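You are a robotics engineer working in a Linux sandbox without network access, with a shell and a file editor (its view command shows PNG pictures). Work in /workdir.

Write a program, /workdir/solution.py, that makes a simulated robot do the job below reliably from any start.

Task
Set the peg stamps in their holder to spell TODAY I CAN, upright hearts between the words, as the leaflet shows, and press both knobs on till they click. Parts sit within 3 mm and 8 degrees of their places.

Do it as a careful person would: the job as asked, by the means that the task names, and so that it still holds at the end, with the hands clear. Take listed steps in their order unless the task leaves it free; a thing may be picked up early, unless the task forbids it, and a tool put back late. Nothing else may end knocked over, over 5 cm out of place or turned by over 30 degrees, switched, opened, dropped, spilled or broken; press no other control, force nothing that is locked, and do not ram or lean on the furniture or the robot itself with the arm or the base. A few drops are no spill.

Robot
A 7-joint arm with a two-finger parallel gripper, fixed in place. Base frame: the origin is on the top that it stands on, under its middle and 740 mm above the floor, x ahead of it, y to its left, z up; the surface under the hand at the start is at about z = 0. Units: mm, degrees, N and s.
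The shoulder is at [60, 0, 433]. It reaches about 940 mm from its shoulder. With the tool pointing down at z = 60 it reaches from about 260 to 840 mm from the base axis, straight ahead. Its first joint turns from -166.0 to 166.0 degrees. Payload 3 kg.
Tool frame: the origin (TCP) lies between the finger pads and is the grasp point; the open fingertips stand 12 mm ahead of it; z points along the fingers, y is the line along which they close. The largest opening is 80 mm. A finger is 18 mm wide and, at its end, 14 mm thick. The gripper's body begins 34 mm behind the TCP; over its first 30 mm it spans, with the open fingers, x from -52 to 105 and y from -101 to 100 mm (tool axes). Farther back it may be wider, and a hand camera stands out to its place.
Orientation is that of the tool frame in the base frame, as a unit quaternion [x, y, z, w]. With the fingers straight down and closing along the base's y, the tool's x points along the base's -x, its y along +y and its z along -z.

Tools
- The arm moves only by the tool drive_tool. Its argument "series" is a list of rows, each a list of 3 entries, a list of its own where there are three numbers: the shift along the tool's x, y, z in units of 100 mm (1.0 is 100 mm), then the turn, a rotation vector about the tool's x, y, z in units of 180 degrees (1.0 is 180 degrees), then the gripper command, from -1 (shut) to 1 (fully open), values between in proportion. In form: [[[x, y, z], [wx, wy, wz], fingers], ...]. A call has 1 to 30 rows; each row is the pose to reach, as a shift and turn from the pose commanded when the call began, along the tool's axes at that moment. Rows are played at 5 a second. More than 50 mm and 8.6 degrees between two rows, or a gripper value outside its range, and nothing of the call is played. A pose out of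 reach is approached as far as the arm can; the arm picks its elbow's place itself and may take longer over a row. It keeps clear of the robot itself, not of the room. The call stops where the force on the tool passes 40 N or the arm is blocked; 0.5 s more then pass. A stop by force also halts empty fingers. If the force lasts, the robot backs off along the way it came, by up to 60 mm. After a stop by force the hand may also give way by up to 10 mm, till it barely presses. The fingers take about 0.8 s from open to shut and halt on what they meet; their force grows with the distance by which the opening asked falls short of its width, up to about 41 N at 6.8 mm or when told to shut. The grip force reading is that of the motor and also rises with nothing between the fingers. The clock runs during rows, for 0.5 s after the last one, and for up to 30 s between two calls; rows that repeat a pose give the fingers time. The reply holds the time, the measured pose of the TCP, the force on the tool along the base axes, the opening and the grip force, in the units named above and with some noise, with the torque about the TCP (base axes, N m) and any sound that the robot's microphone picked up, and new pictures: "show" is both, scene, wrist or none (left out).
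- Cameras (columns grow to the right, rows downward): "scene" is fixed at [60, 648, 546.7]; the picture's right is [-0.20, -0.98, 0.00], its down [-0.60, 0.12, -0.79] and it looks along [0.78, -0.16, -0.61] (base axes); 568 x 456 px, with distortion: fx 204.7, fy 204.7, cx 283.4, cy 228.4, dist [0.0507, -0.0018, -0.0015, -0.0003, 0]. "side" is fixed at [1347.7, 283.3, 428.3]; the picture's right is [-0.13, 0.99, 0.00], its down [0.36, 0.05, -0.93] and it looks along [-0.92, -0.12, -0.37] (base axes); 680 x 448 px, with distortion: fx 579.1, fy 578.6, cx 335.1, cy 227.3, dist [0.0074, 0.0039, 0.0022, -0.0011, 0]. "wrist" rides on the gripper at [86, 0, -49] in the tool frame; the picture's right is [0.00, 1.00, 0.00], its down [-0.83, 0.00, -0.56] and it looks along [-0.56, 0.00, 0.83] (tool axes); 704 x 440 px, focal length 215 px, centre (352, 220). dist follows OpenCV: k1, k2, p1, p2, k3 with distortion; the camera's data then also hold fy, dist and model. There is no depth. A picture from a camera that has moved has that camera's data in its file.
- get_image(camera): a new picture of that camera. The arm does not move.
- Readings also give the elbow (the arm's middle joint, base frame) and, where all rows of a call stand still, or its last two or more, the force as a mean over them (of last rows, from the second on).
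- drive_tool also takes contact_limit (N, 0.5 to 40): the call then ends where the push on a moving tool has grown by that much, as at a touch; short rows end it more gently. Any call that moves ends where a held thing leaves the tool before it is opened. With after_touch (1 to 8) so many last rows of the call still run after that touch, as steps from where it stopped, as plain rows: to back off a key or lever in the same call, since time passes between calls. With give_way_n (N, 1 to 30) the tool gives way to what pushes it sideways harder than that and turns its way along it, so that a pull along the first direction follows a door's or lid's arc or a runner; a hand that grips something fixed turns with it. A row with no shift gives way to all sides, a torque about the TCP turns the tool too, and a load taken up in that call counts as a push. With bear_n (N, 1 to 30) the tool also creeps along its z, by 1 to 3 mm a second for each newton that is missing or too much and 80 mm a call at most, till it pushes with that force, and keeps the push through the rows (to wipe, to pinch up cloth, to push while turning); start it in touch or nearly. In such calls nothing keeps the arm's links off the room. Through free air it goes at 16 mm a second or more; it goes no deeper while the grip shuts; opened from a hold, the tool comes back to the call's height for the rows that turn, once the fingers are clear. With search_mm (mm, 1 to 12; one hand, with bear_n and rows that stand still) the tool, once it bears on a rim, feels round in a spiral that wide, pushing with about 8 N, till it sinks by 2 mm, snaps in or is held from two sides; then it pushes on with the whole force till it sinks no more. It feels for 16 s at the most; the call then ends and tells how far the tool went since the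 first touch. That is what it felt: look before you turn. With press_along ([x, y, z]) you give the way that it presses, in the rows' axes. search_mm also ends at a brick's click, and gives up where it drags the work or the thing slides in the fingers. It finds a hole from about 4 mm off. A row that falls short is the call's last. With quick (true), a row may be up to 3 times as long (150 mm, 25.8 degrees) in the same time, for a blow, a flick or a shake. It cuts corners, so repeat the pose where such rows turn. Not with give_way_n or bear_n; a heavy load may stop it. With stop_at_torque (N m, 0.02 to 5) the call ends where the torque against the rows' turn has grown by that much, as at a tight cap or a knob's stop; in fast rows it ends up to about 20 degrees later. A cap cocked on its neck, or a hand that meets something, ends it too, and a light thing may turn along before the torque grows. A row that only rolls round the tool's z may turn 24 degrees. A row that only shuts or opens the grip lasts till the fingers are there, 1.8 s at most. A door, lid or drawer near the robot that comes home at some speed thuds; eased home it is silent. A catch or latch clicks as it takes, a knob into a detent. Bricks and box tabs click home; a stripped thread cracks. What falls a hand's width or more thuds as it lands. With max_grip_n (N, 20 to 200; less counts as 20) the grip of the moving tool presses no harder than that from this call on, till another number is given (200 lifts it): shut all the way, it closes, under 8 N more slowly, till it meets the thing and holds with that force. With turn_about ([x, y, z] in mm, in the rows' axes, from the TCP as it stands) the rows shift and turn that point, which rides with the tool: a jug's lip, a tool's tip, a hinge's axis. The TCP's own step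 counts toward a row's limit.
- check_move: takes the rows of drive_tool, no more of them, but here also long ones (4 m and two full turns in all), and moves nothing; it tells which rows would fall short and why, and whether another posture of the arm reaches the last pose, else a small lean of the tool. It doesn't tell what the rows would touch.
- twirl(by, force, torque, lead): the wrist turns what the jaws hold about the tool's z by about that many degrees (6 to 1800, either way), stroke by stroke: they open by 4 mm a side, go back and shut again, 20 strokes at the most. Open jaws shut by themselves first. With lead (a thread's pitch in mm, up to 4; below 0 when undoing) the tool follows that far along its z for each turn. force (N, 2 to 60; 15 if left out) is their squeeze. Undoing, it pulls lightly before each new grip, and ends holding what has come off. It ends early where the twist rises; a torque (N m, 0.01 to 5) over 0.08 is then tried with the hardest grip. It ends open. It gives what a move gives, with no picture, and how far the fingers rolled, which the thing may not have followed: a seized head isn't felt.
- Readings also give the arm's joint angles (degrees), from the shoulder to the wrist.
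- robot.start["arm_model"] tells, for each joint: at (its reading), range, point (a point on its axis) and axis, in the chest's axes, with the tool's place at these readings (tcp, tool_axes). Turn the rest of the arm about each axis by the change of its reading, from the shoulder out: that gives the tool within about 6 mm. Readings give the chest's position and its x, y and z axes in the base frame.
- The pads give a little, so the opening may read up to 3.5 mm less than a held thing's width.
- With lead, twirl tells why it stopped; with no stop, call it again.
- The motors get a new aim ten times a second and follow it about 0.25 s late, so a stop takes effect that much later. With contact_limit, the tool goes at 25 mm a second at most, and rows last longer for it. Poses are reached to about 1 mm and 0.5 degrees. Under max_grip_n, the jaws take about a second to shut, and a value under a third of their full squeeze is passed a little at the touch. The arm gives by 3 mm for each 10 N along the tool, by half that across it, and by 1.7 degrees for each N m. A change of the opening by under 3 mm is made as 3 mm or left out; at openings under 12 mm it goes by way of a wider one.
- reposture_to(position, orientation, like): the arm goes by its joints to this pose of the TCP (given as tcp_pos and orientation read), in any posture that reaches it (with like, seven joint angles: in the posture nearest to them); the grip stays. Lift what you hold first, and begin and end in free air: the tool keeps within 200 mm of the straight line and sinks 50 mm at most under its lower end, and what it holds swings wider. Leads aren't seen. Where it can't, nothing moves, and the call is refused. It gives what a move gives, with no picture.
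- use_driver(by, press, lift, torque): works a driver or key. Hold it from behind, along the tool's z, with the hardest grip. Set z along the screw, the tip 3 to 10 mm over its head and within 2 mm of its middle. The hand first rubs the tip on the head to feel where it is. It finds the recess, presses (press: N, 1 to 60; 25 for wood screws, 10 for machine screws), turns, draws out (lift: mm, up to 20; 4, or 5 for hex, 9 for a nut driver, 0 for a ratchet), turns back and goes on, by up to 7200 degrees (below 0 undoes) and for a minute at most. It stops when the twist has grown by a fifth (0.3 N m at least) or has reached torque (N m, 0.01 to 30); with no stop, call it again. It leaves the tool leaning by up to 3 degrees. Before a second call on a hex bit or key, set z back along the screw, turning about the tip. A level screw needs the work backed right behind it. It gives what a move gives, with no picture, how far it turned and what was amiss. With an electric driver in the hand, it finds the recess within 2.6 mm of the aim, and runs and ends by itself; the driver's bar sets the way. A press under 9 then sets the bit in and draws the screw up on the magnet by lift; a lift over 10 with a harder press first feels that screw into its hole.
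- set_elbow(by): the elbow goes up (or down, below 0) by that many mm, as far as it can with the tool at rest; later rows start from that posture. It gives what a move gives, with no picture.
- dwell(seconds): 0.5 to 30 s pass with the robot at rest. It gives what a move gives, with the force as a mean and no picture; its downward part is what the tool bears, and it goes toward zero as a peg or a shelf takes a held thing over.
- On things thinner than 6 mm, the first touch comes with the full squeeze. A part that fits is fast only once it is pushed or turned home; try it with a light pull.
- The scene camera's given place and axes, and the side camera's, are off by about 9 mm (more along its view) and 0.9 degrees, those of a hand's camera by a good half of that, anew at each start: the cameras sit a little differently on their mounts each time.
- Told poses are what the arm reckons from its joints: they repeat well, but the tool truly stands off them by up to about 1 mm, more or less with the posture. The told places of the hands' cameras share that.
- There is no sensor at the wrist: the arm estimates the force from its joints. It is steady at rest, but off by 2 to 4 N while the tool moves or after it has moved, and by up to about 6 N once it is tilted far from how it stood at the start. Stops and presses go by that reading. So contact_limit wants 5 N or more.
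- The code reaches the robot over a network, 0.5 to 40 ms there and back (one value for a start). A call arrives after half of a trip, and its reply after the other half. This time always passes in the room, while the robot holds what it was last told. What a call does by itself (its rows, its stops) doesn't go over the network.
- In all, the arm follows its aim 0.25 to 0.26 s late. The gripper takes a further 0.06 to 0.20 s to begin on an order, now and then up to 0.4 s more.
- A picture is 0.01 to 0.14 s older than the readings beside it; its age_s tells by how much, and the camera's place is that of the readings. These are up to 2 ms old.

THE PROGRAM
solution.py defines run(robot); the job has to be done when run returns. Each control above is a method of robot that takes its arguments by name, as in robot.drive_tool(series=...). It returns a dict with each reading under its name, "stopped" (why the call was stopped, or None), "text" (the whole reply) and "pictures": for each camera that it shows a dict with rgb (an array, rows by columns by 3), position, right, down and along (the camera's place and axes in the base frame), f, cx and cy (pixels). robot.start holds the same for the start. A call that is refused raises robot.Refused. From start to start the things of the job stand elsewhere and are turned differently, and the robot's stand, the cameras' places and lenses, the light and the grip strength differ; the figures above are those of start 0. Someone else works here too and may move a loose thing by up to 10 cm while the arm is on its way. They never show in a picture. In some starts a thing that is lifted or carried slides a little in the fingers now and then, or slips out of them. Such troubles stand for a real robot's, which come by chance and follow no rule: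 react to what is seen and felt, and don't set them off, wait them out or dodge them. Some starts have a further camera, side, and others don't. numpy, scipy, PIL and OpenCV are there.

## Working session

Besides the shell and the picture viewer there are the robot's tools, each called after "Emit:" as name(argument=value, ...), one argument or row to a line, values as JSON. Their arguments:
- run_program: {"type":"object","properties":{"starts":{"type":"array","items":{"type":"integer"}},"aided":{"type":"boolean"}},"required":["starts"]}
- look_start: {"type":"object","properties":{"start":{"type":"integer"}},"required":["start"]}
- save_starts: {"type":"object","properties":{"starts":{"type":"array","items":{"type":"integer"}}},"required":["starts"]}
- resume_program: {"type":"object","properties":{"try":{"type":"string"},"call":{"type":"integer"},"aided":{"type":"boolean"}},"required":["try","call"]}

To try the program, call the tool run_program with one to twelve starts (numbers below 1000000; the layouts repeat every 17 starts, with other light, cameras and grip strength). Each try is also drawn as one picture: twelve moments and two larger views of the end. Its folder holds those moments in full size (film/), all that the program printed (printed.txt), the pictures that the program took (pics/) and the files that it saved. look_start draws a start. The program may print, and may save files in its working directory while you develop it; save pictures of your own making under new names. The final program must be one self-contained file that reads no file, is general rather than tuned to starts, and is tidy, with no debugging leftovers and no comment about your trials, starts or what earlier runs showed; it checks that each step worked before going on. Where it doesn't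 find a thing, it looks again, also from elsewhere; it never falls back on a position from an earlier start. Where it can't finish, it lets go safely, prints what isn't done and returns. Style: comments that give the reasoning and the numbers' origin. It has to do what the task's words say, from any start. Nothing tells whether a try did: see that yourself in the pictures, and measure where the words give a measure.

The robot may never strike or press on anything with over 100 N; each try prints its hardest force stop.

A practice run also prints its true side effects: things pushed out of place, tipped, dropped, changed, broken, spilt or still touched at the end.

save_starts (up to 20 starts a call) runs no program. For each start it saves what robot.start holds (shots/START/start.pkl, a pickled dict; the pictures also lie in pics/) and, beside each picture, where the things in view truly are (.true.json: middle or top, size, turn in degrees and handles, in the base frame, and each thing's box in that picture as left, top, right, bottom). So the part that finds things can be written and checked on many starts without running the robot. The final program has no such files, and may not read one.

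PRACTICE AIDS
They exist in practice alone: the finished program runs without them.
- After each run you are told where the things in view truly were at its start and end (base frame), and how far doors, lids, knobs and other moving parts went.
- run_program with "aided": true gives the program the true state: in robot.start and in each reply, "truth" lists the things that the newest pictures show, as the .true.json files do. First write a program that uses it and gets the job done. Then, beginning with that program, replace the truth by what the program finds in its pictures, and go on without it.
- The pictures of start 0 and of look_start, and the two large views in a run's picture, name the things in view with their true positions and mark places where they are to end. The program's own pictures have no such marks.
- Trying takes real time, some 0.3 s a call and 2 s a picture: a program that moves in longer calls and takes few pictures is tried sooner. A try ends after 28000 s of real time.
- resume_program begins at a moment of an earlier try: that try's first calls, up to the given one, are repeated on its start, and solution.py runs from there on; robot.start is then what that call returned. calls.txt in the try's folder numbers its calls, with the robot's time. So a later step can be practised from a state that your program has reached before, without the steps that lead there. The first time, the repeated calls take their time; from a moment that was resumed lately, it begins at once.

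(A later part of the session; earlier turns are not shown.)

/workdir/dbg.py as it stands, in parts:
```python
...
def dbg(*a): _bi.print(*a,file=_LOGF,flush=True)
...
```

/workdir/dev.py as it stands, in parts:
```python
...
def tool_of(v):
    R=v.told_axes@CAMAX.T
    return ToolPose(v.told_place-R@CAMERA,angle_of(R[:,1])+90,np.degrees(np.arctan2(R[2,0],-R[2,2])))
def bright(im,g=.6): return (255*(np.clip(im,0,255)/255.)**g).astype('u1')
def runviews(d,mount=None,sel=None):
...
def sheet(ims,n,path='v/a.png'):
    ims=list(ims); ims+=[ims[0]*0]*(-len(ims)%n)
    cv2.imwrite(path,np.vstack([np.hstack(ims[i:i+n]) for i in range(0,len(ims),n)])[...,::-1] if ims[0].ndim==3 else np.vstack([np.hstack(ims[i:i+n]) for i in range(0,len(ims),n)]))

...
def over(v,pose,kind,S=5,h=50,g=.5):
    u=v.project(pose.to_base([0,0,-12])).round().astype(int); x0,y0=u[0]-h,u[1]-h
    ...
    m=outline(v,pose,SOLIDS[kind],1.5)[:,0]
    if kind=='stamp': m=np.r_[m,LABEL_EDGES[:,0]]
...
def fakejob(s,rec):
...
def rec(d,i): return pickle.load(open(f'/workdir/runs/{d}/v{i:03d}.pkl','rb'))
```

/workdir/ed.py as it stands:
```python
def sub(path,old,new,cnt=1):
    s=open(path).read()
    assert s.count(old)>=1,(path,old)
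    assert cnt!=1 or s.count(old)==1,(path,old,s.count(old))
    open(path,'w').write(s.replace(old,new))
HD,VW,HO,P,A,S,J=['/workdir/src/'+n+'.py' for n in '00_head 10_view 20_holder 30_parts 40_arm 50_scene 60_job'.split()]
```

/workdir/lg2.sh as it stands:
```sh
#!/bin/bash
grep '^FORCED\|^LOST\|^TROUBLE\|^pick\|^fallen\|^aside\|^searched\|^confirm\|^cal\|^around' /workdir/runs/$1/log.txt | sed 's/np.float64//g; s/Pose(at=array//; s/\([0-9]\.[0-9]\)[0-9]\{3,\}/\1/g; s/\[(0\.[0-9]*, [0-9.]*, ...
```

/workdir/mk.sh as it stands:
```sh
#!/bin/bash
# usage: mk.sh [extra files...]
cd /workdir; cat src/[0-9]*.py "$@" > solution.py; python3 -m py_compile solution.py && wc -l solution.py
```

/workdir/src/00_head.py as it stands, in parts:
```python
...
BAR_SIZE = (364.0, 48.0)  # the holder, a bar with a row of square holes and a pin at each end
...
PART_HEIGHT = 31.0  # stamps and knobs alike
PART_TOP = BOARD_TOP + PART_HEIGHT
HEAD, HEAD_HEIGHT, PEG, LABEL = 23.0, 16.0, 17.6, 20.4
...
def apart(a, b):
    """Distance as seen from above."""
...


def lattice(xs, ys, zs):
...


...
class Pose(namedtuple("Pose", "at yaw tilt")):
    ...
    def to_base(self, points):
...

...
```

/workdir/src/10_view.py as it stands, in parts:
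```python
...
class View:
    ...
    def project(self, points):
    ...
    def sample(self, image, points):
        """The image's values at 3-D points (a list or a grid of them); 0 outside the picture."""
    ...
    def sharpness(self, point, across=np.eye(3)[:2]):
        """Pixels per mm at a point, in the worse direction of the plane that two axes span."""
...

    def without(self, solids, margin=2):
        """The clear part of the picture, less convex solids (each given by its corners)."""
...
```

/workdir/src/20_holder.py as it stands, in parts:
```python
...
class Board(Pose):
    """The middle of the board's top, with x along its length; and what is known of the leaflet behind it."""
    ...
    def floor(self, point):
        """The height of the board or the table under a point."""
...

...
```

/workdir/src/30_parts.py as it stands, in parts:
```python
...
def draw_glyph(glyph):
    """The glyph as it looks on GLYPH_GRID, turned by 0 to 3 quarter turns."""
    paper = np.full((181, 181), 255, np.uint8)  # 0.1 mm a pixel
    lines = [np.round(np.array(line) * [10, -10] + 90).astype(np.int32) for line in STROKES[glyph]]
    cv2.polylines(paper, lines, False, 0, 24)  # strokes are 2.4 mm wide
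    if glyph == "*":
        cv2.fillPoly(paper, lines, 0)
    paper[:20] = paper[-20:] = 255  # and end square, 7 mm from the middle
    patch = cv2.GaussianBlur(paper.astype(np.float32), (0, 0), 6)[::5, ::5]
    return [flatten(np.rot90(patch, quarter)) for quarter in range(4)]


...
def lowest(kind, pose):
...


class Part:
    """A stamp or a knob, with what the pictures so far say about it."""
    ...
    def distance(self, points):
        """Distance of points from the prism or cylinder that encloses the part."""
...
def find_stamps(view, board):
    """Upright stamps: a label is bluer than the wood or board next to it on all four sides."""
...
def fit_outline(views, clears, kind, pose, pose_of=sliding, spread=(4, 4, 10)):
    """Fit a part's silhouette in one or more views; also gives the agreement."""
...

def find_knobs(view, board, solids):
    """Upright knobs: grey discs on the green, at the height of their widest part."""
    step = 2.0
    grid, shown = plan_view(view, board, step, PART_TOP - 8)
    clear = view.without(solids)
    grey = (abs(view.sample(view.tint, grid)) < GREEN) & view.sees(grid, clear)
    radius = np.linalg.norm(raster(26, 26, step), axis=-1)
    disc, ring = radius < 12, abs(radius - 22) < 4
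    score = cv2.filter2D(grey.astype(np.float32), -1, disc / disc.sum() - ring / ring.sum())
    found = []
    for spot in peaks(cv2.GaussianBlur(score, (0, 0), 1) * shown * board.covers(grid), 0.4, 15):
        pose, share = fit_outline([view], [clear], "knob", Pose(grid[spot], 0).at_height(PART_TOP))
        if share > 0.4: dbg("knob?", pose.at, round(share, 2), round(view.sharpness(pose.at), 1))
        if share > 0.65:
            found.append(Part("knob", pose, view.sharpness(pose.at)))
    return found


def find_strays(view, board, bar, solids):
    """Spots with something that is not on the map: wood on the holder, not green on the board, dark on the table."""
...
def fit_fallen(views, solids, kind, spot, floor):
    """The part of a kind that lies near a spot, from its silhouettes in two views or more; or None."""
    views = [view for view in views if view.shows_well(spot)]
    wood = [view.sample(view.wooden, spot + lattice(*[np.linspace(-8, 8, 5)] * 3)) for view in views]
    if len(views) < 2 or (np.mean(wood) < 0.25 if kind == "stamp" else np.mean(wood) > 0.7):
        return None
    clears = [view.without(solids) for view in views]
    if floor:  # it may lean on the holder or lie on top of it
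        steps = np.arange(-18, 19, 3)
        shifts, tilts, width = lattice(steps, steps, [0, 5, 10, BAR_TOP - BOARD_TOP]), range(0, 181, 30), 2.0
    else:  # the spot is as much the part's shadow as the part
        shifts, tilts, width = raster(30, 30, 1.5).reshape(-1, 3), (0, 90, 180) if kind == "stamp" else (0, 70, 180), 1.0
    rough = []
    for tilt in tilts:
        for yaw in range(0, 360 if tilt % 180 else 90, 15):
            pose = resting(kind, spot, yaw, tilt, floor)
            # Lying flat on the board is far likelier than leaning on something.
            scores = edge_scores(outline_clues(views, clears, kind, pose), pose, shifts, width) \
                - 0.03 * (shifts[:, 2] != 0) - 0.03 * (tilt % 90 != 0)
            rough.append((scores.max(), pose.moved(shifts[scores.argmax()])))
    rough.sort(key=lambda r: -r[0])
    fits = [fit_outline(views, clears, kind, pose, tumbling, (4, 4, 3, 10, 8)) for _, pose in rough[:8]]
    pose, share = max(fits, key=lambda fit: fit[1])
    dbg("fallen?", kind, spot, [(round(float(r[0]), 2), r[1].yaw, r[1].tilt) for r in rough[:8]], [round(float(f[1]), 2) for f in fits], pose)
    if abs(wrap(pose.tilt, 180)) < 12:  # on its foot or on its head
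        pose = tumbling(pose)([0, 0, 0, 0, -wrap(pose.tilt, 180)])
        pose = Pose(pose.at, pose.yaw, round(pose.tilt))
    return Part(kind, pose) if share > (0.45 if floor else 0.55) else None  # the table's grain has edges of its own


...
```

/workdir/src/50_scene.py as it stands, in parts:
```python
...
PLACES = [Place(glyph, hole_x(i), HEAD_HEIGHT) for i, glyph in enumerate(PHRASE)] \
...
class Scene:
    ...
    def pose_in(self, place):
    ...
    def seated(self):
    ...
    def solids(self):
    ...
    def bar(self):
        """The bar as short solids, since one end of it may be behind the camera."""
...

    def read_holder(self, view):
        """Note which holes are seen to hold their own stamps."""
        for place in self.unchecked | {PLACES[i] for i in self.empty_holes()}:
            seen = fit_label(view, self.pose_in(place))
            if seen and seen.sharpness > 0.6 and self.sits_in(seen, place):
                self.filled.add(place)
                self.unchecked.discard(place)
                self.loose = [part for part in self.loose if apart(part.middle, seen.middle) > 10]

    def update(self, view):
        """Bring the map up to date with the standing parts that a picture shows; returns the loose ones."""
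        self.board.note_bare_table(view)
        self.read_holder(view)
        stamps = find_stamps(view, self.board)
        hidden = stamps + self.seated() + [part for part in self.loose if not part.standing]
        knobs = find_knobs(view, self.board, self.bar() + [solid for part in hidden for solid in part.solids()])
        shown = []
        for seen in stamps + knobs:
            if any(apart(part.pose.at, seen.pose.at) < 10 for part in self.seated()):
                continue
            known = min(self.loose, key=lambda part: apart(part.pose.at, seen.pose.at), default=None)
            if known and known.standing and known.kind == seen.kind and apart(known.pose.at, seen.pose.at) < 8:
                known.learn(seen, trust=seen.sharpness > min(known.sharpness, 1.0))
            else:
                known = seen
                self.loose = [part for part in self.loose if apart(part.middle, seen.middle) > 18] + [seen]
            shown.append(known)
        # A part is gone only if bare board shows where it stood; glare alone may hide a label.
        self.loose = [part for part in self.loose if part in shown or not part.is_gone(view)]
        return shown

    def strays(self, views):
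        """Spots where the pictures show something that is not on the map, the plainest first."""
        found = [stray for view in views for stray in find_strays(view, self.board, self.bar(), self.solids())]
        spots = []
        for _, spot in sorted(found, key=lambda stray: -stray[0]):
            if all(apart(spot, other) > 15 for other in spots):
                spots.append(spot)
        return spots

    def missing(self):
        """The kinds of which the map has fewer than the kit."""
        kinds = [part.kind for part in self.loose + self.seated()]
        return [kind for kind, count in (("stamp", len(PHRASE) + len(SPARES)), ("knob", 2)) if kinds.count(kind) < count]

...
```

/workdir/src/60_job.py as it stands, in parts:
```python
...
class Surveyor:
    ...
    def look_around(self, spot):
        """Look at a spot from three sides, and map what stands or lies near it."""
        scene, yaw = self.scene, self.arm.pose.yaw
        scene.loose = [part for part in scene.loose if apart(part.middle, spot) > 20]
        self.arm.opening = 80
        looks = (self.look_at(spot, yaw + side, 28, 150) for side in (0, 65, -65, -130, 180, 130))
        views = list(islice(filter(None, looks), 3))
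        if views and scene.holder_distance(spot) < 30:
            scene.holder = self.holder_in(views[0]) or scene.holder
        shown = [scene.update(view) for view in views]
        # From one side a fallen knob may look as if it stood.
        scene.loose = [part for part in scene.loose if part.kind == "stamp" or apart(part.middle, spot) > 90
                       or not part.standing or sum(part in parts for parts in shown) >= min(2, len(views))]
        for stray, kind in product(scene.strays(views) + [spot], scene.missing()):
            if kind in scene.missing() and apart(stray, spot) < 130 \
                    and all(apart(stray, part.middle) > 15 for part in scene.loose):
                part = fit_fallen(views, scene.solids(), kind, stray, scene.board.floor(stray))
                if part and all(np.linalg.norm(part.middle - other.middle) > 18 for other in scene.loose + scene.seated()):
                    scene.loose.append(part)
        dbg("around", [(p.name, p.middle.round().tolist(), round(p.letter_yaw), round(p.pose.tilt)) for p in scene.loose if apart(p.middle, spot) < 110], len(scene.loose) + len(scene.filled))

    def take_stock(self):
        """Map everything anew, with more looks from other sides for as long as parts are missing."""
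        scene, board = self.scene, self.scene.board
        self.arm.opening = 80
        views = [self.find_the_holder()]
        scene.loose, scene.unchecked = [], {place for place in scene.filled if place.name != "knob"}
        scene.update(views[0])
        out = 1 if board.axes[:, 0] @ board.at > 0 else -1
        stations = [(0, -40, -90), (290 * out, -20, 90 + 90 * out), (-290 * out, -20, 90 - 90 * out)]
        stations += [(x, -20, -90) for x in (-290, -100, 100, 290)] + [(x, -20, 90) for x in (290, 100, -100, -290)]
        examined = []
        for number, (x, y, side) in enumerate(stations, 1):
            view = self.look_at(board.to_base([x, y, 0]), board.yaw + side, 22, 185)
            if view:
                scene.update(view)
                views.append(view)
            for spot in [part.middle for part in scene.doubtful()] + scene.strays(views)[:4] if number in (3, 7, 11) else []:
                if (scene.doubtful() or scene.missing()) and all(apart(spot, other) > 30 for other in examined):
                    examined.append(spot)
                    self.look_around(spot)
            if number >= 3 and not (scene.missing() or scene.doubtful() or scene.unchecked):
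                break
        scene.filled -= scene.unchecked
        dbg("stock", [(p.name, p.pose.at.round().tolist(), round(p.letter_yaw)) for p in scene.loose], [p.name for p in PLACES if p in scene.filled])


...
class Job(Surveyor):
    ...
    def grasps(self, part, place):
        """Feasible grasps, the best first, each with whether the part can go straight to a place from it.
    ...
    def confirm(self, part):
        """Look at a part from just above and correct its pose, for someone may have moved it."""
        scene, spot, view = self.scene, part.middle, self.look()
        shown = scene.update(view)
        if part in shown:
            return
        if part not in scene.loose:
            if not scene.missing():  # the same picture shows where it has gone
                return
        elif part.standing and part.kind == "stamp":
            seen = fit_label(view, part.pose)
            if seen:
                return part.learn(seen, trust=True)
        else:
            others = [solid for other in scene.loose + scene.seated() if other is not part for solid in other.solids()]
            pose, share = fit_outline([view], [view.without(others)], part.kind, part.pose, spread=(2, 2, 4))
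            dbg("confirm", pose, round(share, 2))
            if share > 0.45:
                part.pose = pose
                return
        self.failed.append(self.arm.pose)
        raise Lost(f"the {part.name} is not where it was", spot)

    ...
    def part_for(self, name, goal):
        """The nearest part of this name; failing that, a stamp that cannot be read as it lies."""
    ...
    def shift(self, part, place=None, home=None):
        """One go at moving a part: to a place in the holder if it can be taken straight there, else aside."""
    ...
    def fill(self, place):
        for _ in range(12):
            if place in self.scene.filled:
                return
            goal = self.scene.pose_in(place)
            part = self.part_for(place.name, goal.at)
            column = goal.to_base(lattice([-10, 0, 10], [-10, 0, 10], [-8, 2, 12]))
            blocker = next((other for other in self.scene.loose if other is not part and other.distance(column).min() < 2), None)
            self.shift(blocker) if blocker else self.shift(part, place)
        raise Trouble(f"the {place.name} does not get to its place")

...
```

```bash
cd /workdir; grep -n 'pic\|^FORCED\|^TROUBLE\|^stock\|^fallen\|^around' runs/016_start7/log.txt | sed -n '/FORCED 7/,/no Y is/p' | sed 's/np.float64//g; s/\[(0\.[0-9]*, [0-9.]*, [0-9.]*), \((0.[^]]*\)\]/[..]/' | cut -c1-200 | awk '/pic/{printf "%s ",$NF; next}{print ""; print}' | head -70; echo; ./lg2.sh 016_start3 200 | sed -n '/FORCED 1[12]/,$p'
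```

```text
1064:FORCED 7 letter y stamp [558.0, 121.0, 23.0] [-25.  42.  17.] 175.0 0
168 169 170 
1088:fallen? stamp [540.93  79.31  17.5 ] [..] [0.21, 0.21, 0.21, 0.16, 0.17, 0.19, 0.22, 0.17] Pose(at=array([533.25,  97.57,  10.96]), yaw=174.02478660169118, tilt=146.13236917689352)

1089:fallen? stamp [507.82  91.14  17.5 ] [..] [0.21, 0.23, 0.23, 0.31, 0.26, 0.29, 0.22, 0.32] Pose(at=array([527.66, 107.94,  38.81]), yaw=30.772611509646193, tilt=4.624134656681676)

1090:fallen? stamp [558.73 125.01  17.5 ] [..] [0.61, 0.43, 0.18, 0.3, 0.18, 0.54, 0.4, 0.21] Pose(at=array([553.46, 121.26,  39.02]), yaw=165.50228868115042, tilt=50.57762557068154)

1091:around [] 15

1092:TROUBLE no * is on the map
171 172 173 174 
1115:around [] 15
175 176 177 
1132:fallen? stamp [545.08 183.45  17.5 ] [..] [0.39, 0.42, 0.31, 0.23, 0.42, 0.29, 0.38, 0.49] Pose(at=array([534.77, 154.63,   9.6 ]), yaw=30.350355548445773, tilt=182.5937155236374)

1133:around [('stamp', [535.0, 155.0, 25.0], 30, 180)] 16
178 179 180 181 182 183 184 
1170:around [('knob', [475.0, 241.0, 22.0], -23, 0)] 16
185 186 187 
1193:fallen? stamp [614.24 364.03  17.5 ] [..] [0.32, 0.26, 0.09, 0.25, 0.24, 0.12, 0.12, 0.11] Pose(at=array([631.28, 384.53,   0.5 ]), yaw=1.6694705288879739, tilt=182.45439019669723)

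1194:around [('knob', [604.0, 244.0, 22.0], -64, 0)] 15
188 189 190 
1207:fallen? stamp [544.36 173.84  17.5 ] [..] [0.19, 0.14, 0.24, 0.33, 0.22, 0.15, 0.23, 0.23] Pose(at=array([551.41, 158.71,   1.67]), yaw=-4.521870413170612, tilt=173.38003377211606)

1208:fallen? stamp [525.51 159.88  17.5 ] [..] [0.23, 0.33, 0.29, 0.3, 0.24, 0.28, 0.24, 0.26] Pose(at=array([539.1 , 131.28,  44.61]), yaw=281.15635535500303, tilt=30.74262114629906)

1209:around [] 15
191 192 193 
1225:around [('R', [213.0, 138.0, 22.0], 175, 0), ('N', [282.0, 131.0, 22.0], 171, 0)] 15
194 195 196 
1237:fallen? stamp [560.61 181.61  17.5 ] [..] [0.11, 0.15, 0.19, 0.15, 0.18, 0.21, 0.15, 0.16] Pose(at=array([559.74, 160.08,  11.57]), yaw=300.33426196915076, tilt=97.23747448280498)

1238:fallen? stamp [463.75  -1.57  17.5 ] [..] [0.05, 0.12, 0.12, 0.11, 0.12, 0.07, 0.08, 0.11] Pose(at=array([474.45, -30.48,  13.97]), yaw=264.81849203983865, tilt=84.63678919635814)

1239:fallen? stamp [601.79 146.03  17.5 ] [..] [0.48, 0.37, 0.62, 0.49, 0.46, 0.68, 0.53, 0.49] Pose(at=array([596.97, 116.35,  20.04]), yaw=284.84926073425, tilt=88.53766814659654)

1240:fallen? stamp [435.69  -3.13  17.5 ] [..] [0.15, 0.09, 0.07, 0.07, 0.1, 0.08, 0.09, 0.12] Pose(at=array([458.43, -11.07,  -0.87]), yaw=-3.9445848323993533, tilt=185.94677093187792)

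1241:around [] 15

1242:around [] 15
197 198 199 200 
1259:stock [('C', [787.0, 157.0, 37.0], 85), ('B', [863.0, 221.0, 37.0], 175), ('E', [296.0, 271.0, 37.0], 182), ('R', [213.0, 138.0, 37.0], 175), ('A', [226.0, 276.0, 37.0], 169), ('knob', [475.0, 24
True 201 202 203 204 True 205 206 207 208 
1296:fallen? stamp [130.61 196.7   17.5 ] [..] [0.13, 0.12, 0.09, 0.12, 0.13, 0.15, 0.08, 0.13] Pose(at=array([ 88.14, 211.17,   9.56]), yaw=184.9523539214239, tilt=87.10965999849684)

1297:fallen? stamp [140.32 370.47  17.5 ] [..] [0.25, 0.17, 0.29, 0.26, 0.2, 0.14, 0.27, 0.28] Pose(at=array([139.53, 348.86,   1.47]), yaw=79.54612767034703, tilt=172.14749545569006)

1298:around [('E', [295.0, 271.0, 22.0], 182, 0), ('A', [192.0, 214.0, 22.0], 177, 0)] 14
True 209 210 211 212 True 213 214 215 216 
1346:TROUBLE no Y is on the map

FORCED 11 holder knob [349.0, 177.0, 22.0] [-168.  -17.   16.] 11.0 0
LOST forced
around [('knob', [349.0, 177.0, 22.0], 25, 0)] 16
pick knob ([349.46, 177.3 ,  37.  ]), yaw=25.0, tilt=0.0) Grasp(turn=135, tilt=0, shift=0) True
pick knob ([567.05, 303.48,  37.  ]), yaw=-4.6, tilt=0.0) Grasp(turn=225, tilt=0, shift=0) True
FORCED 12 holder knob [520.0, 453.0, 37.0] [150.  50.  31.] -161.0 98
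LOST forced
fallen? knob [502.15 476.25  17.5 ] [..] [0.56, 0.51, 0.52, 0.52, 0.51, 0.49, 0.5, 0.48] ([521.28, 458.26,  42.76]), yaw=335.6, tilt=23.4)
around [('knob', [516.0, 461.0, 29.0], 336, 23)] 17
pick knob ([521.28, 458.26,  42.76]), yaw=335.6, tilt=23.4) Grasp(turn=-24, tilt=0, shift=-6) False
confirm ([521.06, 458.72,  42.76]), yaw=335.5, tilt=23.4) 0.69
aside Tool([470.29, 513.63,  32.81]), yaw=320.6, tilt=22.9) 0.4 -5.6
pick knob ([476.49, 508.56,  37.  ]), yaw=320.6, tilt=0.0) Grasp(turn=0, tilt=0, shift=0) True
LOST the knob is not where it was
around [] 16
pick knob ([639.02, 574.26,  37.  ]), yaw=10.3, tilt=0.0) Grasp(turn=240, tilt=-20, shift=0) True
LOST the knob is not where it was
around [('R', [639.0, 574.0, 22.0], 46, 0)] 16
pick knob ([689.98, 425.61,  37.  ]), yaw=1.1, tilt=0.0) Grasp(turn=150, tilt=0, shift=0) True
LOST the knob is not where it was
around [('E', [690.0, 426.0, 22.0], 53, 0)] 16
TROUBLE no knob is on the map
around [] 15
around [] 15
fallen? knob [492.85 496.48  17.5 ] [..] [0.91, 0.91, 0.92, 0.91, 0.91, 0.36, 0.34, 0.37] ([485.69, 505.38,  23.21]), yaw=118.3, tilt=73.3)
around [('knob', [493.0, 492.0, 19.0], 118, 73)] 16
pick knob ([485.69, 505.38,  23.21]), yaw=118.3, tilt=73.3) Grasp(turn=180, tilt=45, shift=0) False
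confirm ([485.87, 504.87,  23.21]), yaw=118.7, tilt=73.3) 0.99
aside Tool([478.61, 506.82,  36.04]), yaw=320.6, tilt=-25.9) -2.5 -0.3
pick knob ([476.49, 508.56,  37.  ]), yaw=320.6, tilt=-0.0) Grasp(turn=15, tilt=0, shift=0) True
```

```bash
cd /workdir; cat > t36.py <<'E'
from dev import *
V=runviews('016_start7',sel=range(166,176))
ims=[]
for i in (167,168,169,170,171,172):
    v=V[i]; im=bright(v.rgb,.7).copy(); u=v.project([558,121,40]).astype(int); x,y=np.clip(u[0]-110,0,704-220),np.clip(u[1]-90,0,440-180)
    ims.append(cv2.resize(im[y:y+180,x:x+220],None,fx=2,fy=2,interpolation=cv2.INTER_CUBIC))
    print([(t['name'],t['centre'],t['tilt']) for t in v.rec['truth'] if t['centre'][2]>24 and 'stamp' in t['name'] and 'leaf' not in t['name']])
sheet(ims,3)
E
python3 t36.py; grep -n 'knob?\|pic' runs/016_start3/log.txt | grep -B1 'knob? \[6[389][0-9]' | cut -c1-80
```

```text
[('heart stamp', [549.0, 123.0, 50.0], 90)]
[('heart stamp', [549.0, 123.0, 50.0], 90)]
[('heart stamp', [549.0, 123.0, 50.0], 90)]
[('heart stamp', [549.0, 123.0, 50.0], 90)]
[('heart stamp', [549.0, 123.0, 50.0], 90)]
[('heart stamp', [549.0, 123.0, 50.0], 90)]
168:knob? [474.04 204.06  37.  ] 0.84 2.1
169:knob? [690.33 425.96  37.  ] 0.4 0.7
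--
1069:  pic 166
1070:knob? [639.02 574.26  37.  ] 0.69 0.6
--
1087:  pic 170
1088:knob? [689.98 425.61  37.  ] 0.76 0.6
```

View /workdir/v/a.png

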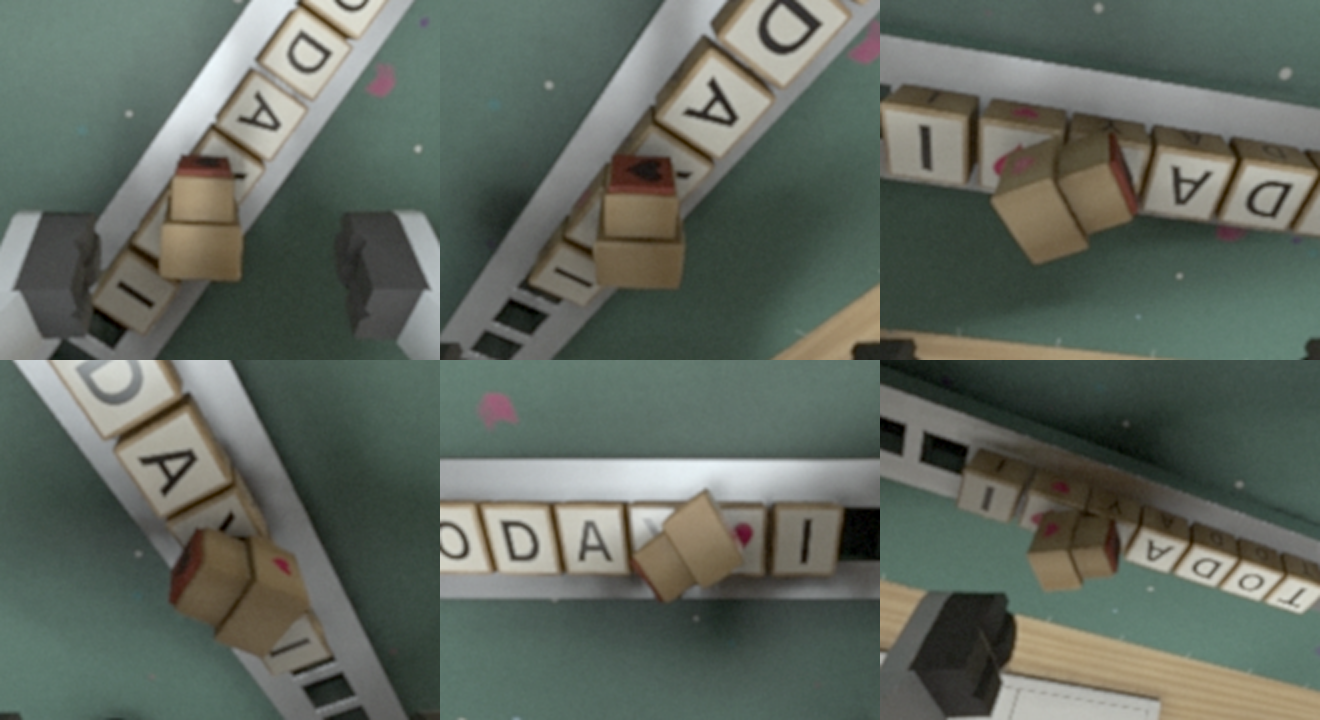

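```bash
cd /workdir; python3 - <<'E'
from ed import *
sub(P,'''        if share > 0.65:
            found.append(Part("knob", pose, view.sharpness(pose.at)))
''','''        if share > 0.65 and woodenness([view], pose.to_base([0, 0, -PART_HEIGHT / 2])) < 0.15:
            found.append(Part("knob", pose, view.sharpness(pose.at)))
''')
sub(P,'''def find_knobs(view, board, solids):
''','''def woodenness(views, spot):
    """The share of wood in what shows about a spot."""
    return np.mean([view.sample(view.wooden, spot + lattice(*[np.linspace(-8, 8, 5)] * 3)) for view in views])


def in_front(solids, floor):
    """The solids that can hide something that rests at this height."""
    return [solid for solid in solids if solid[:, 2].max() > floor + 5]


def find_knobs(view, board, solids):
''')
sub(P,'''    wood = [view.sample(view.wooden, spot + lattice(*[np.linspace(-8, 8, 5)] * 3)) for view in views]
    if len(views) < 2 or (np.mean(wood) < 0.25 if kind == "stamp" else np.mean(wood) > 0.7):
        return None
    clears = [view.without(solids) for view in views]
    if floor:  # it may lean on the holder or lie on top of it
        steps = np.arange(-18, 19, 3)
''','''    if len(views) < 2 or (woodenness(views, spot) < 0.25 if kind == "stamp" else woodenness(views, spot) > 0.7):
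        return None
    clears = [view.without(in_front(solids, floor)) for view in views]
    if floor:  # it may lean on the holder or lie on top of it
        steps = np.arange(-18, 19, 3)
''')
sub(S,'''        hidden = stamps + self.seated() + [part for part in self.loose if not part.standing]
''','''        hidden = stamps + self.seated() + [part for part in self.loose if part.kind == "stamp" or not part.standing]
''')
sub(S,'''        """Spots where the pictures show something that is not on the map, the plainest first."""
        found = [stray for view in views for stray in find_strays(view, self.board, self.bar(), self.solids())]
        spots = []
        for _, spot in sorted(found, key=lambda stray: -stray[0]):
            if all(apart(spot, other) > 15 for other in spots):
''','''        """Spots where something may lie that is not on the map: on seated stamps that cannot be read, or elsewhere."""
        found = [stray for view in views for stray in find_strays(view, self.board, self.bar(), self.solids())]
        spots = [self.pose_in(place).at + [0, 0, HEAD / 2] for place in sorted(self.unchecked)]
        for _, spot in sorted(found, key=lambda stray: -stray[0]):
            if all(apart(spot, other) > 15 for other in spots):
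''')
sub(S,'''    def read_holder(self, view):
''','''    def doubt(self, spot, radius):
        """Have the seated stamps near a spot read again."""
        self.unchecked |= {place for place in self.filled
                           if place.name != "knob" and apart(self.pose_in(place).at, spot) < radius}

    def covering(self, place):
        """The loose parts that are in a place or lie on top of it."""
        column = self.pose_in(place).to_base(lattice([-10, 0, 10], [-10, 0, 10], [-8, 2, 12]))
        return [part for part in self.loose if part.distance(column).min() < 2]

    def read_holder(self, view):
''')
sub(J,'''        self.arm.opening = 80
        looks = (''','''        scene.doubt(spot, 60)
        self.arm.opening = 80
        looks = (''')
sub(J,'''                part = fit_fallen(views, scene.solids(), kind, stray, scene.board.floor(stray))
''','''                floor = stray[2] - HEAD / 2 if stray[2] > PART_TOP else scene.board.floor(stray)
                part = fit_fallen(views, scene.solids(), kind, stray, floor)
''')
sub(J,'''        scene.loose, scene.unchecked = [], {place for place in scene.filled if place.name != "knob"}
''','''        scene.loose = []
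        scene.doubt(scene.holder.at, BAR_SIZE[0])
''')
sub(J,'''        scene.filled -= scene.unchecked
''','''        scene.filled -= {place for place in scene.unchecked if not scene.covering(place)}
        scene.unchecked &= scene.filled
''')
sub(J,'''            pose, share = fit_outline([view], [view.without(others)], part.kind, part.pose, spread=(2, 2, 4))
''','''            clear = view.without(in_front(others, lowest(part.kind, part.pose)))
            pose, share = fit_outline([view], [clear], part.kind, part.pose, spread=(2, 2, 4))
''')
sub(J,'''            goal = self.scene.pose_in(place)
            part = self.part_for(place.name, goal.at)
            column = goal.to_base(lattice([-10, 0, 10], [-10, 0, 10], [-8, 2, 12]))
            blocker = next((other for other in self.scene.loose if other is not part and other.distance(column).min() < 2), None)
            self.shift(blocker) if blocker else self.shift(part, place)
''','''            part = self.part_for(place.name, self.scene.pose_in(place).at)
            blockers = [other for other in self.scene.covering(place) if other is not part]
            if blockers:
                self.shift(blockers[0])
            else:
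                self.shift(part, place)
''')
E
cat > t39.py <<'E'
from dev import *
os.environ['DBG']='1'
d='016_start7'; V=runviews(d,sel=range(166,176)); r=V[168].rec; j=fakejob(7,r); sc=j.scene
sc.filled=set(PLACES[:7]); sc.board.foot=np.full_like(sc.board.foot,200)
it=iter([V[168],V[169],V[170]]); j.look_at=lambda *a,**k: next(it,None)
sc.missing=lambda: [] if any(p.name=='stamp' for p in sc.loose) else ['stamp']
j.look_around(np.array([560,124,17.5]))
print(sc.unchecked,[ (p.name,p.middle,p.pose) for p in sc.loose if p.name=='stamp'],[len(sc.covering(p)) for p in sc.unchecked])
p=[p for p in sc.loose if p.name=='stamp'][0]
j.arm.pose=tool_of(V[170]); print(list(islice(j.grasps(p,PLACES[7]),3)))
sheet([over(v,p.pose,'stamp',S=3,h=60) for v in V[168:171]],3)
os.environ['DBG']=''
# knob detections with truth
tp=fp=0; W=[]
for d in ['014_start3','014_start8','014_start15','012_start4','012_start6','011_start9','012_start10','012_start1']:
    for v in runviews(d,sel=range(8,70,2)):
        if v is None or v.rec['hold'] or not v.rec['truth']: continue
        B=Board(*v.rec['board']); B.leaflet_sides=(1,)
        w0=woodenness; globals()['woodenness']=lambda *a:0
        K=find_knobs(v,B,[s for p in find_stamps(v,B) for s in p.solids()]); globals()['woodenness']=w0
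        for k in K: W.append((any('knob' in t['name'] and apart(t['centre'],k.pose.at)<8 for t in v.rec['truth']),round(w0([v],k.middle),2)))
print(len(W),'true max',sorted(w for t,w in W if t)[-5:],'false',sorted(w for t,w in W if not t))
E
python3 t39.py 2>&1 | sed 's/np.float64//g; s/np.float32//g' | cut -c1-330
```

```text
holder Pose(at=array([533.52, 124.44,  22.  ]), yaw=174.77061789673752, tilt=0.0) 0.9
knob? [475.72 241.05  37.  ] 0.99 1.0
knob? [604.87 243.92  37.  ] 0.97 1.0
knob? [475.76 240.92  37.  ] 1.0 0.6
fallen? stamp [558.42 122.16  49.5 ] [(0.85, 210.0, 90.0), (0.76, 195.0, 90.0), (0.72, 225.0, 90.0), (0.64, 225.0, 120.0), (0.63, 30.0, 90.0), (0.63, 240.0, 90.0), (0.62, 210.0, 120.0), (0.62, 195.0, 120.0)] [0.66, 0.66, 0.34, 0.33, 0.39, 0.28, 0.45, 0.3] Pose(at=array([535.7 , 116.29,  48.66]), yaw=206.20062436362485, tilt=91.4
around [('stamp', [550.0, 123.0, 49.0], 206, 91)] 10
{Place(name='Y', x=-25.0, z=16.0)} [('stamp', array([549.6 , 123.13,  49.07]), Pose(at=array([535.7 , 116.29,  48.66]), yaw=206.20062436362485, tilt=91.48389022080126))] [1]
[(Grasp(turn=180, tilt=0, shift=0), False), (Grasp(turn=0, tilt=0, shift=0), False), (Grasp(turn=180, tilt=-15, shift=0), False)]
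116 true max [(0.0), (0.0), (0.0), (0.0), (0.0)] false []
```

```bash
cd /workdir; python3 - <<'E'
from ed import *
s=open(J).read()
a=s.index('        for stray, kind in product(scene.strays(views) + [spot], scene.missing()):'); b=s.index('        dbg("around"')
s=s[:a]+'''        if scene.missing():
            scene.add_fallen(views, [stray for stray in scene.strays(views)[:8] if apart(stray, spot) < 130] + [spot])
'''+s[b:]
open(J,'w').write(s)
sub(J,'scene.strays(views)[:4] if','scene.strays(views)[:6] if')
sub(S,'''    def missing(self):
''','''    def add_fallen(self, views, spots):
        """Fit the missing kinds of part at these spots, and put the best fits on the map."""
        fits = [fit_fallen(views, self.solids(), kind, spot,
                           spot[2] - HEAD / 2 if spot[2] > PART_TOP else self.board.floor(spot))
                for spot, kind in product(spots, self.missing())
                if all(apart(spot, part.middle) > 15 for part in self.loose)]
        for part, _ in sorted(filter(None, fits), key=lambda fit: -fit[1]):
            nearest = min((np.linalg.norm(part.middle - other.middle) for other in self.loose + self.seated()), default=99)
            if part.kind in self.missing() and nearest > 18:
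                self.loose.append(part)

    def missing(self):
''')
sub(P,'''    """The part of a kind that lies near a spot, from its silhouettes in two views or more; or None."""''','''    """The part that lies near a spot, from its silhouettes in two views or more, and their agreement; or None."""''')
sub(P,'''    return Part(kind, pose) if share > (0.45 if floor else 0.55) else None  # the table's grain has edges of its own
''','''    least = 0.45 if floor else 0.55  # the table's grain has edges of its own
    return (Part(kind, pose), share) if share > least else None
''')
E
python3 t39.py 2>&1 | sed 's/np.float64//g; s/np.float32//g' | cut -c1-230 | tail -5; ./mk.sh dbg.py drop.py
```

```text
fallen? stamp [560.  124.   17.5] [(0.41, 165.0, 60.0), (0.41, 165.0, 30.0), (0.4, 30.0, 0.0), (0.39, 270.0, 150.0), (0.36, 60.0, 0.0), (0.36, 150.0, 30.0), (0.36, 15.0, 0.0), (0.35, 180.0, 30.0)] [0.5, 0.4, 0.52, 0.28, 0.37, 0.41
around [('stamp', [550.0, 123.0, 49.0], 206, 91)] 10
{Place(name='Y', x=-25.0, z=16.0)} [('stamp', array([549.6 , 123.13,  49.07]), Pose(at=array([535.7 , 116.29,  48.66]), yaw=206.20062436362485, tilt=91.48389022080126))] [1]
[(Grasp(turn=180, tilt=0, shift=0), False), (Grasp(turn=0, tilt=0, shift=0), False), (Grasp(turn=180, tilt=-15, shift=0), False)]
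116 true max [(0.0), (0.0), (0.0), (0.0), (0.0)] false []
1911 solution.py
```

Emit:
run_program(
  starts=[7,10,2],
  aided=true,
)

```text
start 7: the program ran to its end; ended at 1721 s after 1132 calls; force stops 0; side effects: none; picture: runs/017_start7/film.png
truly, at the start (base frame, mm): stamp holder middle [533.0, 124.0, 19.0], turned 175.0 degrees; letter t stamp middle [309.0, 210.0, 22.0], turned -45.0 degrees; letter o stamp middle [781.0, 87.0, 22.0], turned 179.0 degrees; letter d stamp middle [713.0, 234.0, 22.0], turned -95.0 degrees; letter a stamp middle [225.0, 277.0, 22.0], turned 169.0 degrees; letter y stamp middle [793.0, 227.0, 22.0], turned 175.0 degrees; heart stamp middle [848.0, 171.0, 22.0], turned -84.0 degrees; letter i stamp middle [219.0, 207.0, 22.0], turned 180.0 degrees; heart stamp middle [375.0, 264.0, 22.0], turned 175.0 degrees; letter c stamp middle [787.0, 157.0, 22.0], turned 85.0 degrees; letter a stamp middle [851.0, 81.0, 22.0], turned 178.0 degrees; letter n stamp middle [283.0, 131.0, 22.0], turned 171.0 degrees; holder knob middle [604.0, 243.0, 22.0], turned 175.0 degrees; holder knob middle [476.0, 239.0, 22.0], turned 100.0 degrees; stamping board middle [536.0, 159.0, 3.0], turned 175.0 degrees; prompt stamp leaflet middle [440.0, -183.0, 133.0], turned -180.0 degrees
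truly, at the end (base frame, mm): stamp holder middle [533.0, 124.0, 19.0], turned 175.0 degrees; letter t stamp middle [657.0, 113.0, 23.0], turned 175.0 degrees; letter o stamp middle [633.0, 115.0, 23.0], turned 175.0 degrees; letter d stamp middle [607.0, 117.0, 23.0], turned 175.0 degrees; letter a stamp middle [433.0, 133.0, 23.0], turned 174.0 degrees; letter y stamp middle [557.0, 122.0, 23.0], turned 175.0 degrees; heart stamp middle [533.0, 124.0, 23.0], turned 175.0 degrees; letter i stamp middle [508.0, 126.0, 23.0], turned 175.0 degrees; heart stamp middle [483.0, 128.0, 23.0], turned 175.0 degrees; letter c stamp middle [458.0, 130.0, 23.0], turned 175.0 degrees; letter a stamp middle [583.0, 120.0, 23.0], turned 174.0 degrees; letter n stamp middle [409.0, 135.0, 23.0], turned 175.0 degrees; holder knob middle [372.0, 138.0, 38.0], turned 14.0 degrees; holder knob middle [694.0, 110.0, 38.0], turned -102.0 degrees; letter r stamp middle [213.0, 137.0, 22.0], turned 175.0 degrees; letter e stamp middle [295.0, 270.0, 22.0], turned -178.0 degrees
Looking again: forced.
Looking again: forced.
Looking again: the hand met something.
Looking again: forced.
Looking again: the stamp is not seen in its place.
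Looking again: forced.
Looking again: forced.
Looking again: forced.
Looking again: forced.
Looking again: forced.
Looking again: forced.
Done: the holder reads TODAY I CAN and both knobs have clicked.

start 10: the program ran to its end; ended at 1679 s after 1071 calls; force stops 0; side effects: none; picture: runs/017_start10/film.png
truly, at the start (base frame, mm): stamp holder middle [437.0, 325.0, 19.0], turned 42.0 degrees; letter t stamp middle [660.0, 452.0, 22.0], turned 42.0 degrees; letter o stamp middle [224.0, 172.0, 22.0], turned 34.0 degrees; letter d stamp middle [394.0, 119.0, 22.0], turned 132.0 degrees; letter a stamp middle [759.0, 446.0, 22.0], turned 36.0 degrees; letter y stamp middle [330.0, 81.0, 22.0], turned 72.0 degrees; heart stamp middle [250.0, 67.0, 22.0], turned -78.0 degrees; letter i stamp middle [712.0, 498.0, 22.0], turned 47.0 degrees; heart stamp middle [646.0, 370.0, 22.0], turned 56.0 degrees; letter c stamp middle [288.0, 117.0, 22.0], turned -48.0 degrees; letter a stamp middle [189.0, 123.0, 22.0], turned 45.0 degrees; letter n stamp middle [613.0, 504.0, 22.0], turned 38.0 degrees; holder knob middle [476.0, 192.0, 22.0], turned 42.0 degrees; holder knob middle [566.0, 273.0, 22.0], turned 42.0 degrees; stamping board middle [461.0, 299.0, 3.0], turned 42.0 degrees; letter b stamp middle [283.0, 19.0, 22.0], turned 42.0 degrees
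truly, at the end (base frame, mm): stamp holder middle [437.0, 325.0, 19.0], turned 42.0 degrees; letter t stamp middle [344.0, 242.0, 23.0], turned 42.0 degrees; letter o stamp middle [363.0, 258.0, 23.0], turned -138.0 degrees; letter d stamp middle [381.0, 276.0, 23.0], turned 42.0 degrees; letter a stamp middle [400.0, 292.0, 23.0], turned 42.0 degrees; letter y stamp middle [418.0, 309.0, 23.0], turned 42.0 degrees; heart stamp middle [437.0, 325.0, 23.0], turned 42.0 degrees; letter i stamp middle [456.0, 342.0, 23.0], turned 42.0 degrees; heart stamp middle [475.0, 359.0, 23.0], turned 42.0 degrees; letter c stamp middle [493.0, 376.0, 23.0], turned 42.0 degrees; letter a stamp middle [512.0, 393.0, 23.0], turned 43.0 degrees; letter n stamp middle [530.0, 409.0, 23.0], turned 42.0 degrees; holder knob middle [558.0, 434.0, 38.0], turned 65.0 degrees; holder knob middle [317.0, 217.0, 38.0], turned 49.0 degrees; letter b stamp middle [283.0, 19.0, 22.0], turned 42.0 degrees; stamping board middle [461.0, 299.0, 3.0], turned 42.0 degrees
Looking again: forced.
Looking again: forced.
Looking again: forced.
Looking again: forced.
Looking again: forced.
Looking again: forced.
Looking again: forced.
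Looking again: forced.
Looking again: forced.
Looking again: the knob is not where it was.
Looking again: the knob is not where it was.
Done: the holder reads TODAY I CAN and both knobs have clicked.

start 2: the program ran to its end; ended at 1662 s after 1096 calls; force stops 0; side effects: none; picture: runs/017_start2/film.png
truly, at the start (base frame, mm): stamp holder middle [538.0, 129.0, 19.0], turned 178.0 degrees; letter t stamp middle [290.0, 193.0, 22.0], turned 178.0 degrees; letter o stamp middle [787.0, 105.0, 22.0], turned -178.0 degrees; letter d stamp middle [714.0, 262.0, 22.0], turned -95.0 degrees; letter a stamp middle [222.0, 265.0, 22.0], turned 172.0 degrees; letter y stamp middle [792.0, 245.0, 22.0], turned 178.0 degrees; heart stamp middle [859.0, 173.0, 22.0], turned -2.0 degrees; letter i stamp middle [220.0, 196.0, 22.0], turned -177.0 degrees; heart stamp middle [362.0, 279.0, 22.0], turned 62.0 degrees; letter c stamp middle [789.0, 175.0, 22.0], turned 88.0 degrees; letter a stamp middle [846.0, 112.0, 22.0], turned -122.0 degrees; letter n stamp middle [287.0, 123.0, 22.0], turned 174.0 degrees; holder knob middle [568.0, 263.0, 22.0], turned -106.0 degrees; holder knob middle [482.0, 256.0, 22.0], turned 178.0 degrees; letter e stamp middle [292.0, 263.0, 22.0], turned -175.0 degrees; letter r stamp middle [217.0, 126.0, 22.0], turned 178.0 degrees
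truly, at the end (base frame, mm): stamp holder middle [538.0, 129.0, 19.0], turned 178.0 degrees; letter t stamp middle [663.0, 125.0, 23.0], turned 178.0 degrees; letter o stamp middle [638.0, 126.0, 23.0], turned 178.0 degrees; letter d stamp middle [612.0, 127.0, 23.0], turned 178.0 degrees; letter a stamp middle [588.0, 128.0, 23.0], turned 179.0 degrees; letter y stamp middle [563.0, 128.0, 23.0], turned 178.0 degrees; heart stamp middle [538.0, 129.0, 23.0], turned 178.0 degrees; letter i stamp middle [513.0, 130.0, 23.0], turned 178.0 degrees; heart stamp middle [488.0, 131.0, 23.0], turned 178.0 degrees; letter c stamp middle [463.0, 132.0, 23.0], turned 178.0 degrees; letter a stamp middle [438.0, 133.0, 23.0], turned 178.0 degrees; letter n stamp middle [413.0, 134.0, 23.0], turned 177.0 degrees; holder knob middle [376.0, 135.0, 38.0], turned 42.0 degrees; holder knob middle [700.0, 124.0, 38.0], turned 169.0 degrees; letter r stamp middle [217.0, 126.0, 22.0], turned 178.0 degrees; letter e stamp middle [292.0, 263.0, 22.0], turned -175.0 degrees
Looking again: forced.
Looking again: the part has slipped out of the fingers.
Looking again: forced.
Looking again: forced.
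Looking again: forced.
Looking again: forced.
Looking again: forced.
Looking again: forced.
Looking again: forced.
Looking again: the part has slipped out of the fingers.
Looking again: forced.
Done: the holder reads TODAY I CAN and both knobs have clicked.
```

```bash
cd /workdir; cp -r src src_v17; cat > mkfinal.sh <<'E'
#!/bin/bash
cd /workdir; cat src/[0-9]*.py | grep -v 'dbg(' | sed -e :a -e '/^\n*$/{$d;N;ba' -e '}' > solution.py; python3 -m py_compile solution.py && wc -l solution.py
awk 'length>120{print FILENAME": "FNR": "length": "$0}' solution.py
python3 -m pyflakes solution.py 2>/dev/null
E
chmod +x mkfinal.sh; ./mkfinal.sh; python3 - <<'E'
import ast,re
s=open('/workdir/solution.py').read(); t=ast.parse(s)
names=[]
for n in ast.walk(t):
    if isinstance(n,(ast.FunctionDef,ast.ClassDef)): names.append(n.name)
for n in t.body:
    if isinstance(n,ast.Assign):
        for x in ast.walk(n.targets[0]):
            if isinstance(x,ast.Name): names.append(x.id)
    if isinstance(n,(ast.Import,ast.ImportFrom)): names+=[a.asname or a.name for a in n.names]
print('unused',[n for n in names if len(re.findall(r'\b'+n+r'\b',s))<2])
E
```

```text
1822 solution.py
solution.py: 736: 123:     odd = (wood | grey) & board.covers(behind, -6) | dark & ~board.covers(behind, 3) & (board.leaflet_distance(behind) > 0)
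solution.py: 768: 121:         shifts, tilts, width = raster(30, 30, 1.5).reshape(-1, 3), (0, 90, 180) if kind == "stamp" else (0, 70, 180), 1.0
solution.py: 812: 121:     fits = [fit_edges(held_clues(view, kind, start), in_pads(start), [2, 1, 2, 4], (2.5, 1.5)) for _, start in rough[:3]]
solution.py: 1102: 123:             nearest = min((np.linalg.norm(part.middle - other.middle) for other in self.loose + self.seated()), default=99)
solution.py: 1109: 121:         return [kind for kind, count in (("stamp", len(PHRASE) + len(SPARES)), ("knob", 2)) if kinds.count(kind) < count]
solution.py: 1383: 125:             for spot in [part.middle for part in scene.doubtful()] + scene.strays(views)[:6] if number in (3, 7, 11) else []:
solution.py: 1758: 125:             return any(part.name == name and apart(part.pose.at, home.at) < 35 and abs(wrap(part.letter_yaw - home.yaw)) < 22
solution.py: 1781: 130:         return [f"the {'heart' if place.name == '*' else place.name} is not in its place" for place in self.scene.open_places()] \
solution.py: 1822: 130:     print("Not done: " + "; ".join(undone) + "." if undone else "Done: the holder reads TODAY I CAN and both knobs have clicked.")
unused ['run']
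```

```bash
cd /workdir; cat mkfinal.sh; ./mkfinal.sh; wc -l solution.py src/*; cat ed.py
```

```text
#!/bin/bash
cd /workdir; cat src/[0-9]*.py | grep -v 'dbg(' | sed -e :a -e '/^\n*$/{$d;N;ba' -e '}' > solution.py; python3 -m py_compile solution.py && wc -l solution.py
awk 'length>120{print FILENAME": "FNR": "length": "$0}' solution.py
python3 -m pyflakes solution.py 2>/dev/null
1822 solution.py
solution.py: 736: 123:     odd = (wood | grey) & board.covers(behind, -6) | dark & ~board.covers(behind, 3) & (board.leaflet_distance(behind) > 0)
solution.py: 768: 121:         shifts, tilts, width = raster(30, 30, 1.5).reshape(-1, 3), (0, 90, 180) if kind == "stamp" else (0, 70, 180), 1.0
solution.py: 812: 121:     fits = [fit_edges(held_clues(view, kind, start), in_pads(start), [2, 1, 2, 4], (2.5, 1.5)) for _, start in rough[:3]]
solution.py: 1102: 123:             nearest = min((np.linalg.norm(part.middle - other.middle) for other in self.loose + self.seated()), default=99)
solution.py: 1109: 121:         return [kind for kind, count in (("stamp", len(PHRASE) + len(SPARES)), ("knob", 2)) if kinds.count(kind) < count]
solution.py: 1383: 125:             for spot in [part.middle for part in scene.doubtful()] + scene.strays(views)[:6] if number in (3, 7, 11) else []:
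solution.py: 1758: 125:             return any(part.name == name and apart(part.pose.at, home.at) < 35 and abs(wrap(part.letter_yaw - home.yaw)) < 22
solution.py: 1781: 130:         return [f"the {'heart' if place.name == '*' else place.name} is not in its place" for place in self.scene.open_places()] \
solution.py: 1822: 130:     print("Not done: " + "; ".join(undone) + "." if undone else "Done: the holder reads TODAY I CAN and both knobs have clicked.")
  1822 solution.py
   128 src/00_head.py
   203 src/10_view.py
   169 src/20_holder.py
   317 src/30_parts.py
   164 src/40_arm.py
   200 src/50_scene.py
   656 src/60_job.py
  3659 total
def sub(path,old,new,cnt=1):
    s=open(path).read()
    assert s.count(old)>=1,(path,old)
    assert cnt!=1 or s.count(old)==1,(path,old,s.count(old))
    open(path,'w').write(s.replace(old,new))
HD,VW,HO,P,A,S,J=['/workdir/src/'+n+'.py' for n in '00_head 10_view 20_holder 30_parts 40_arm 50_scene 60_job'.split()]
```

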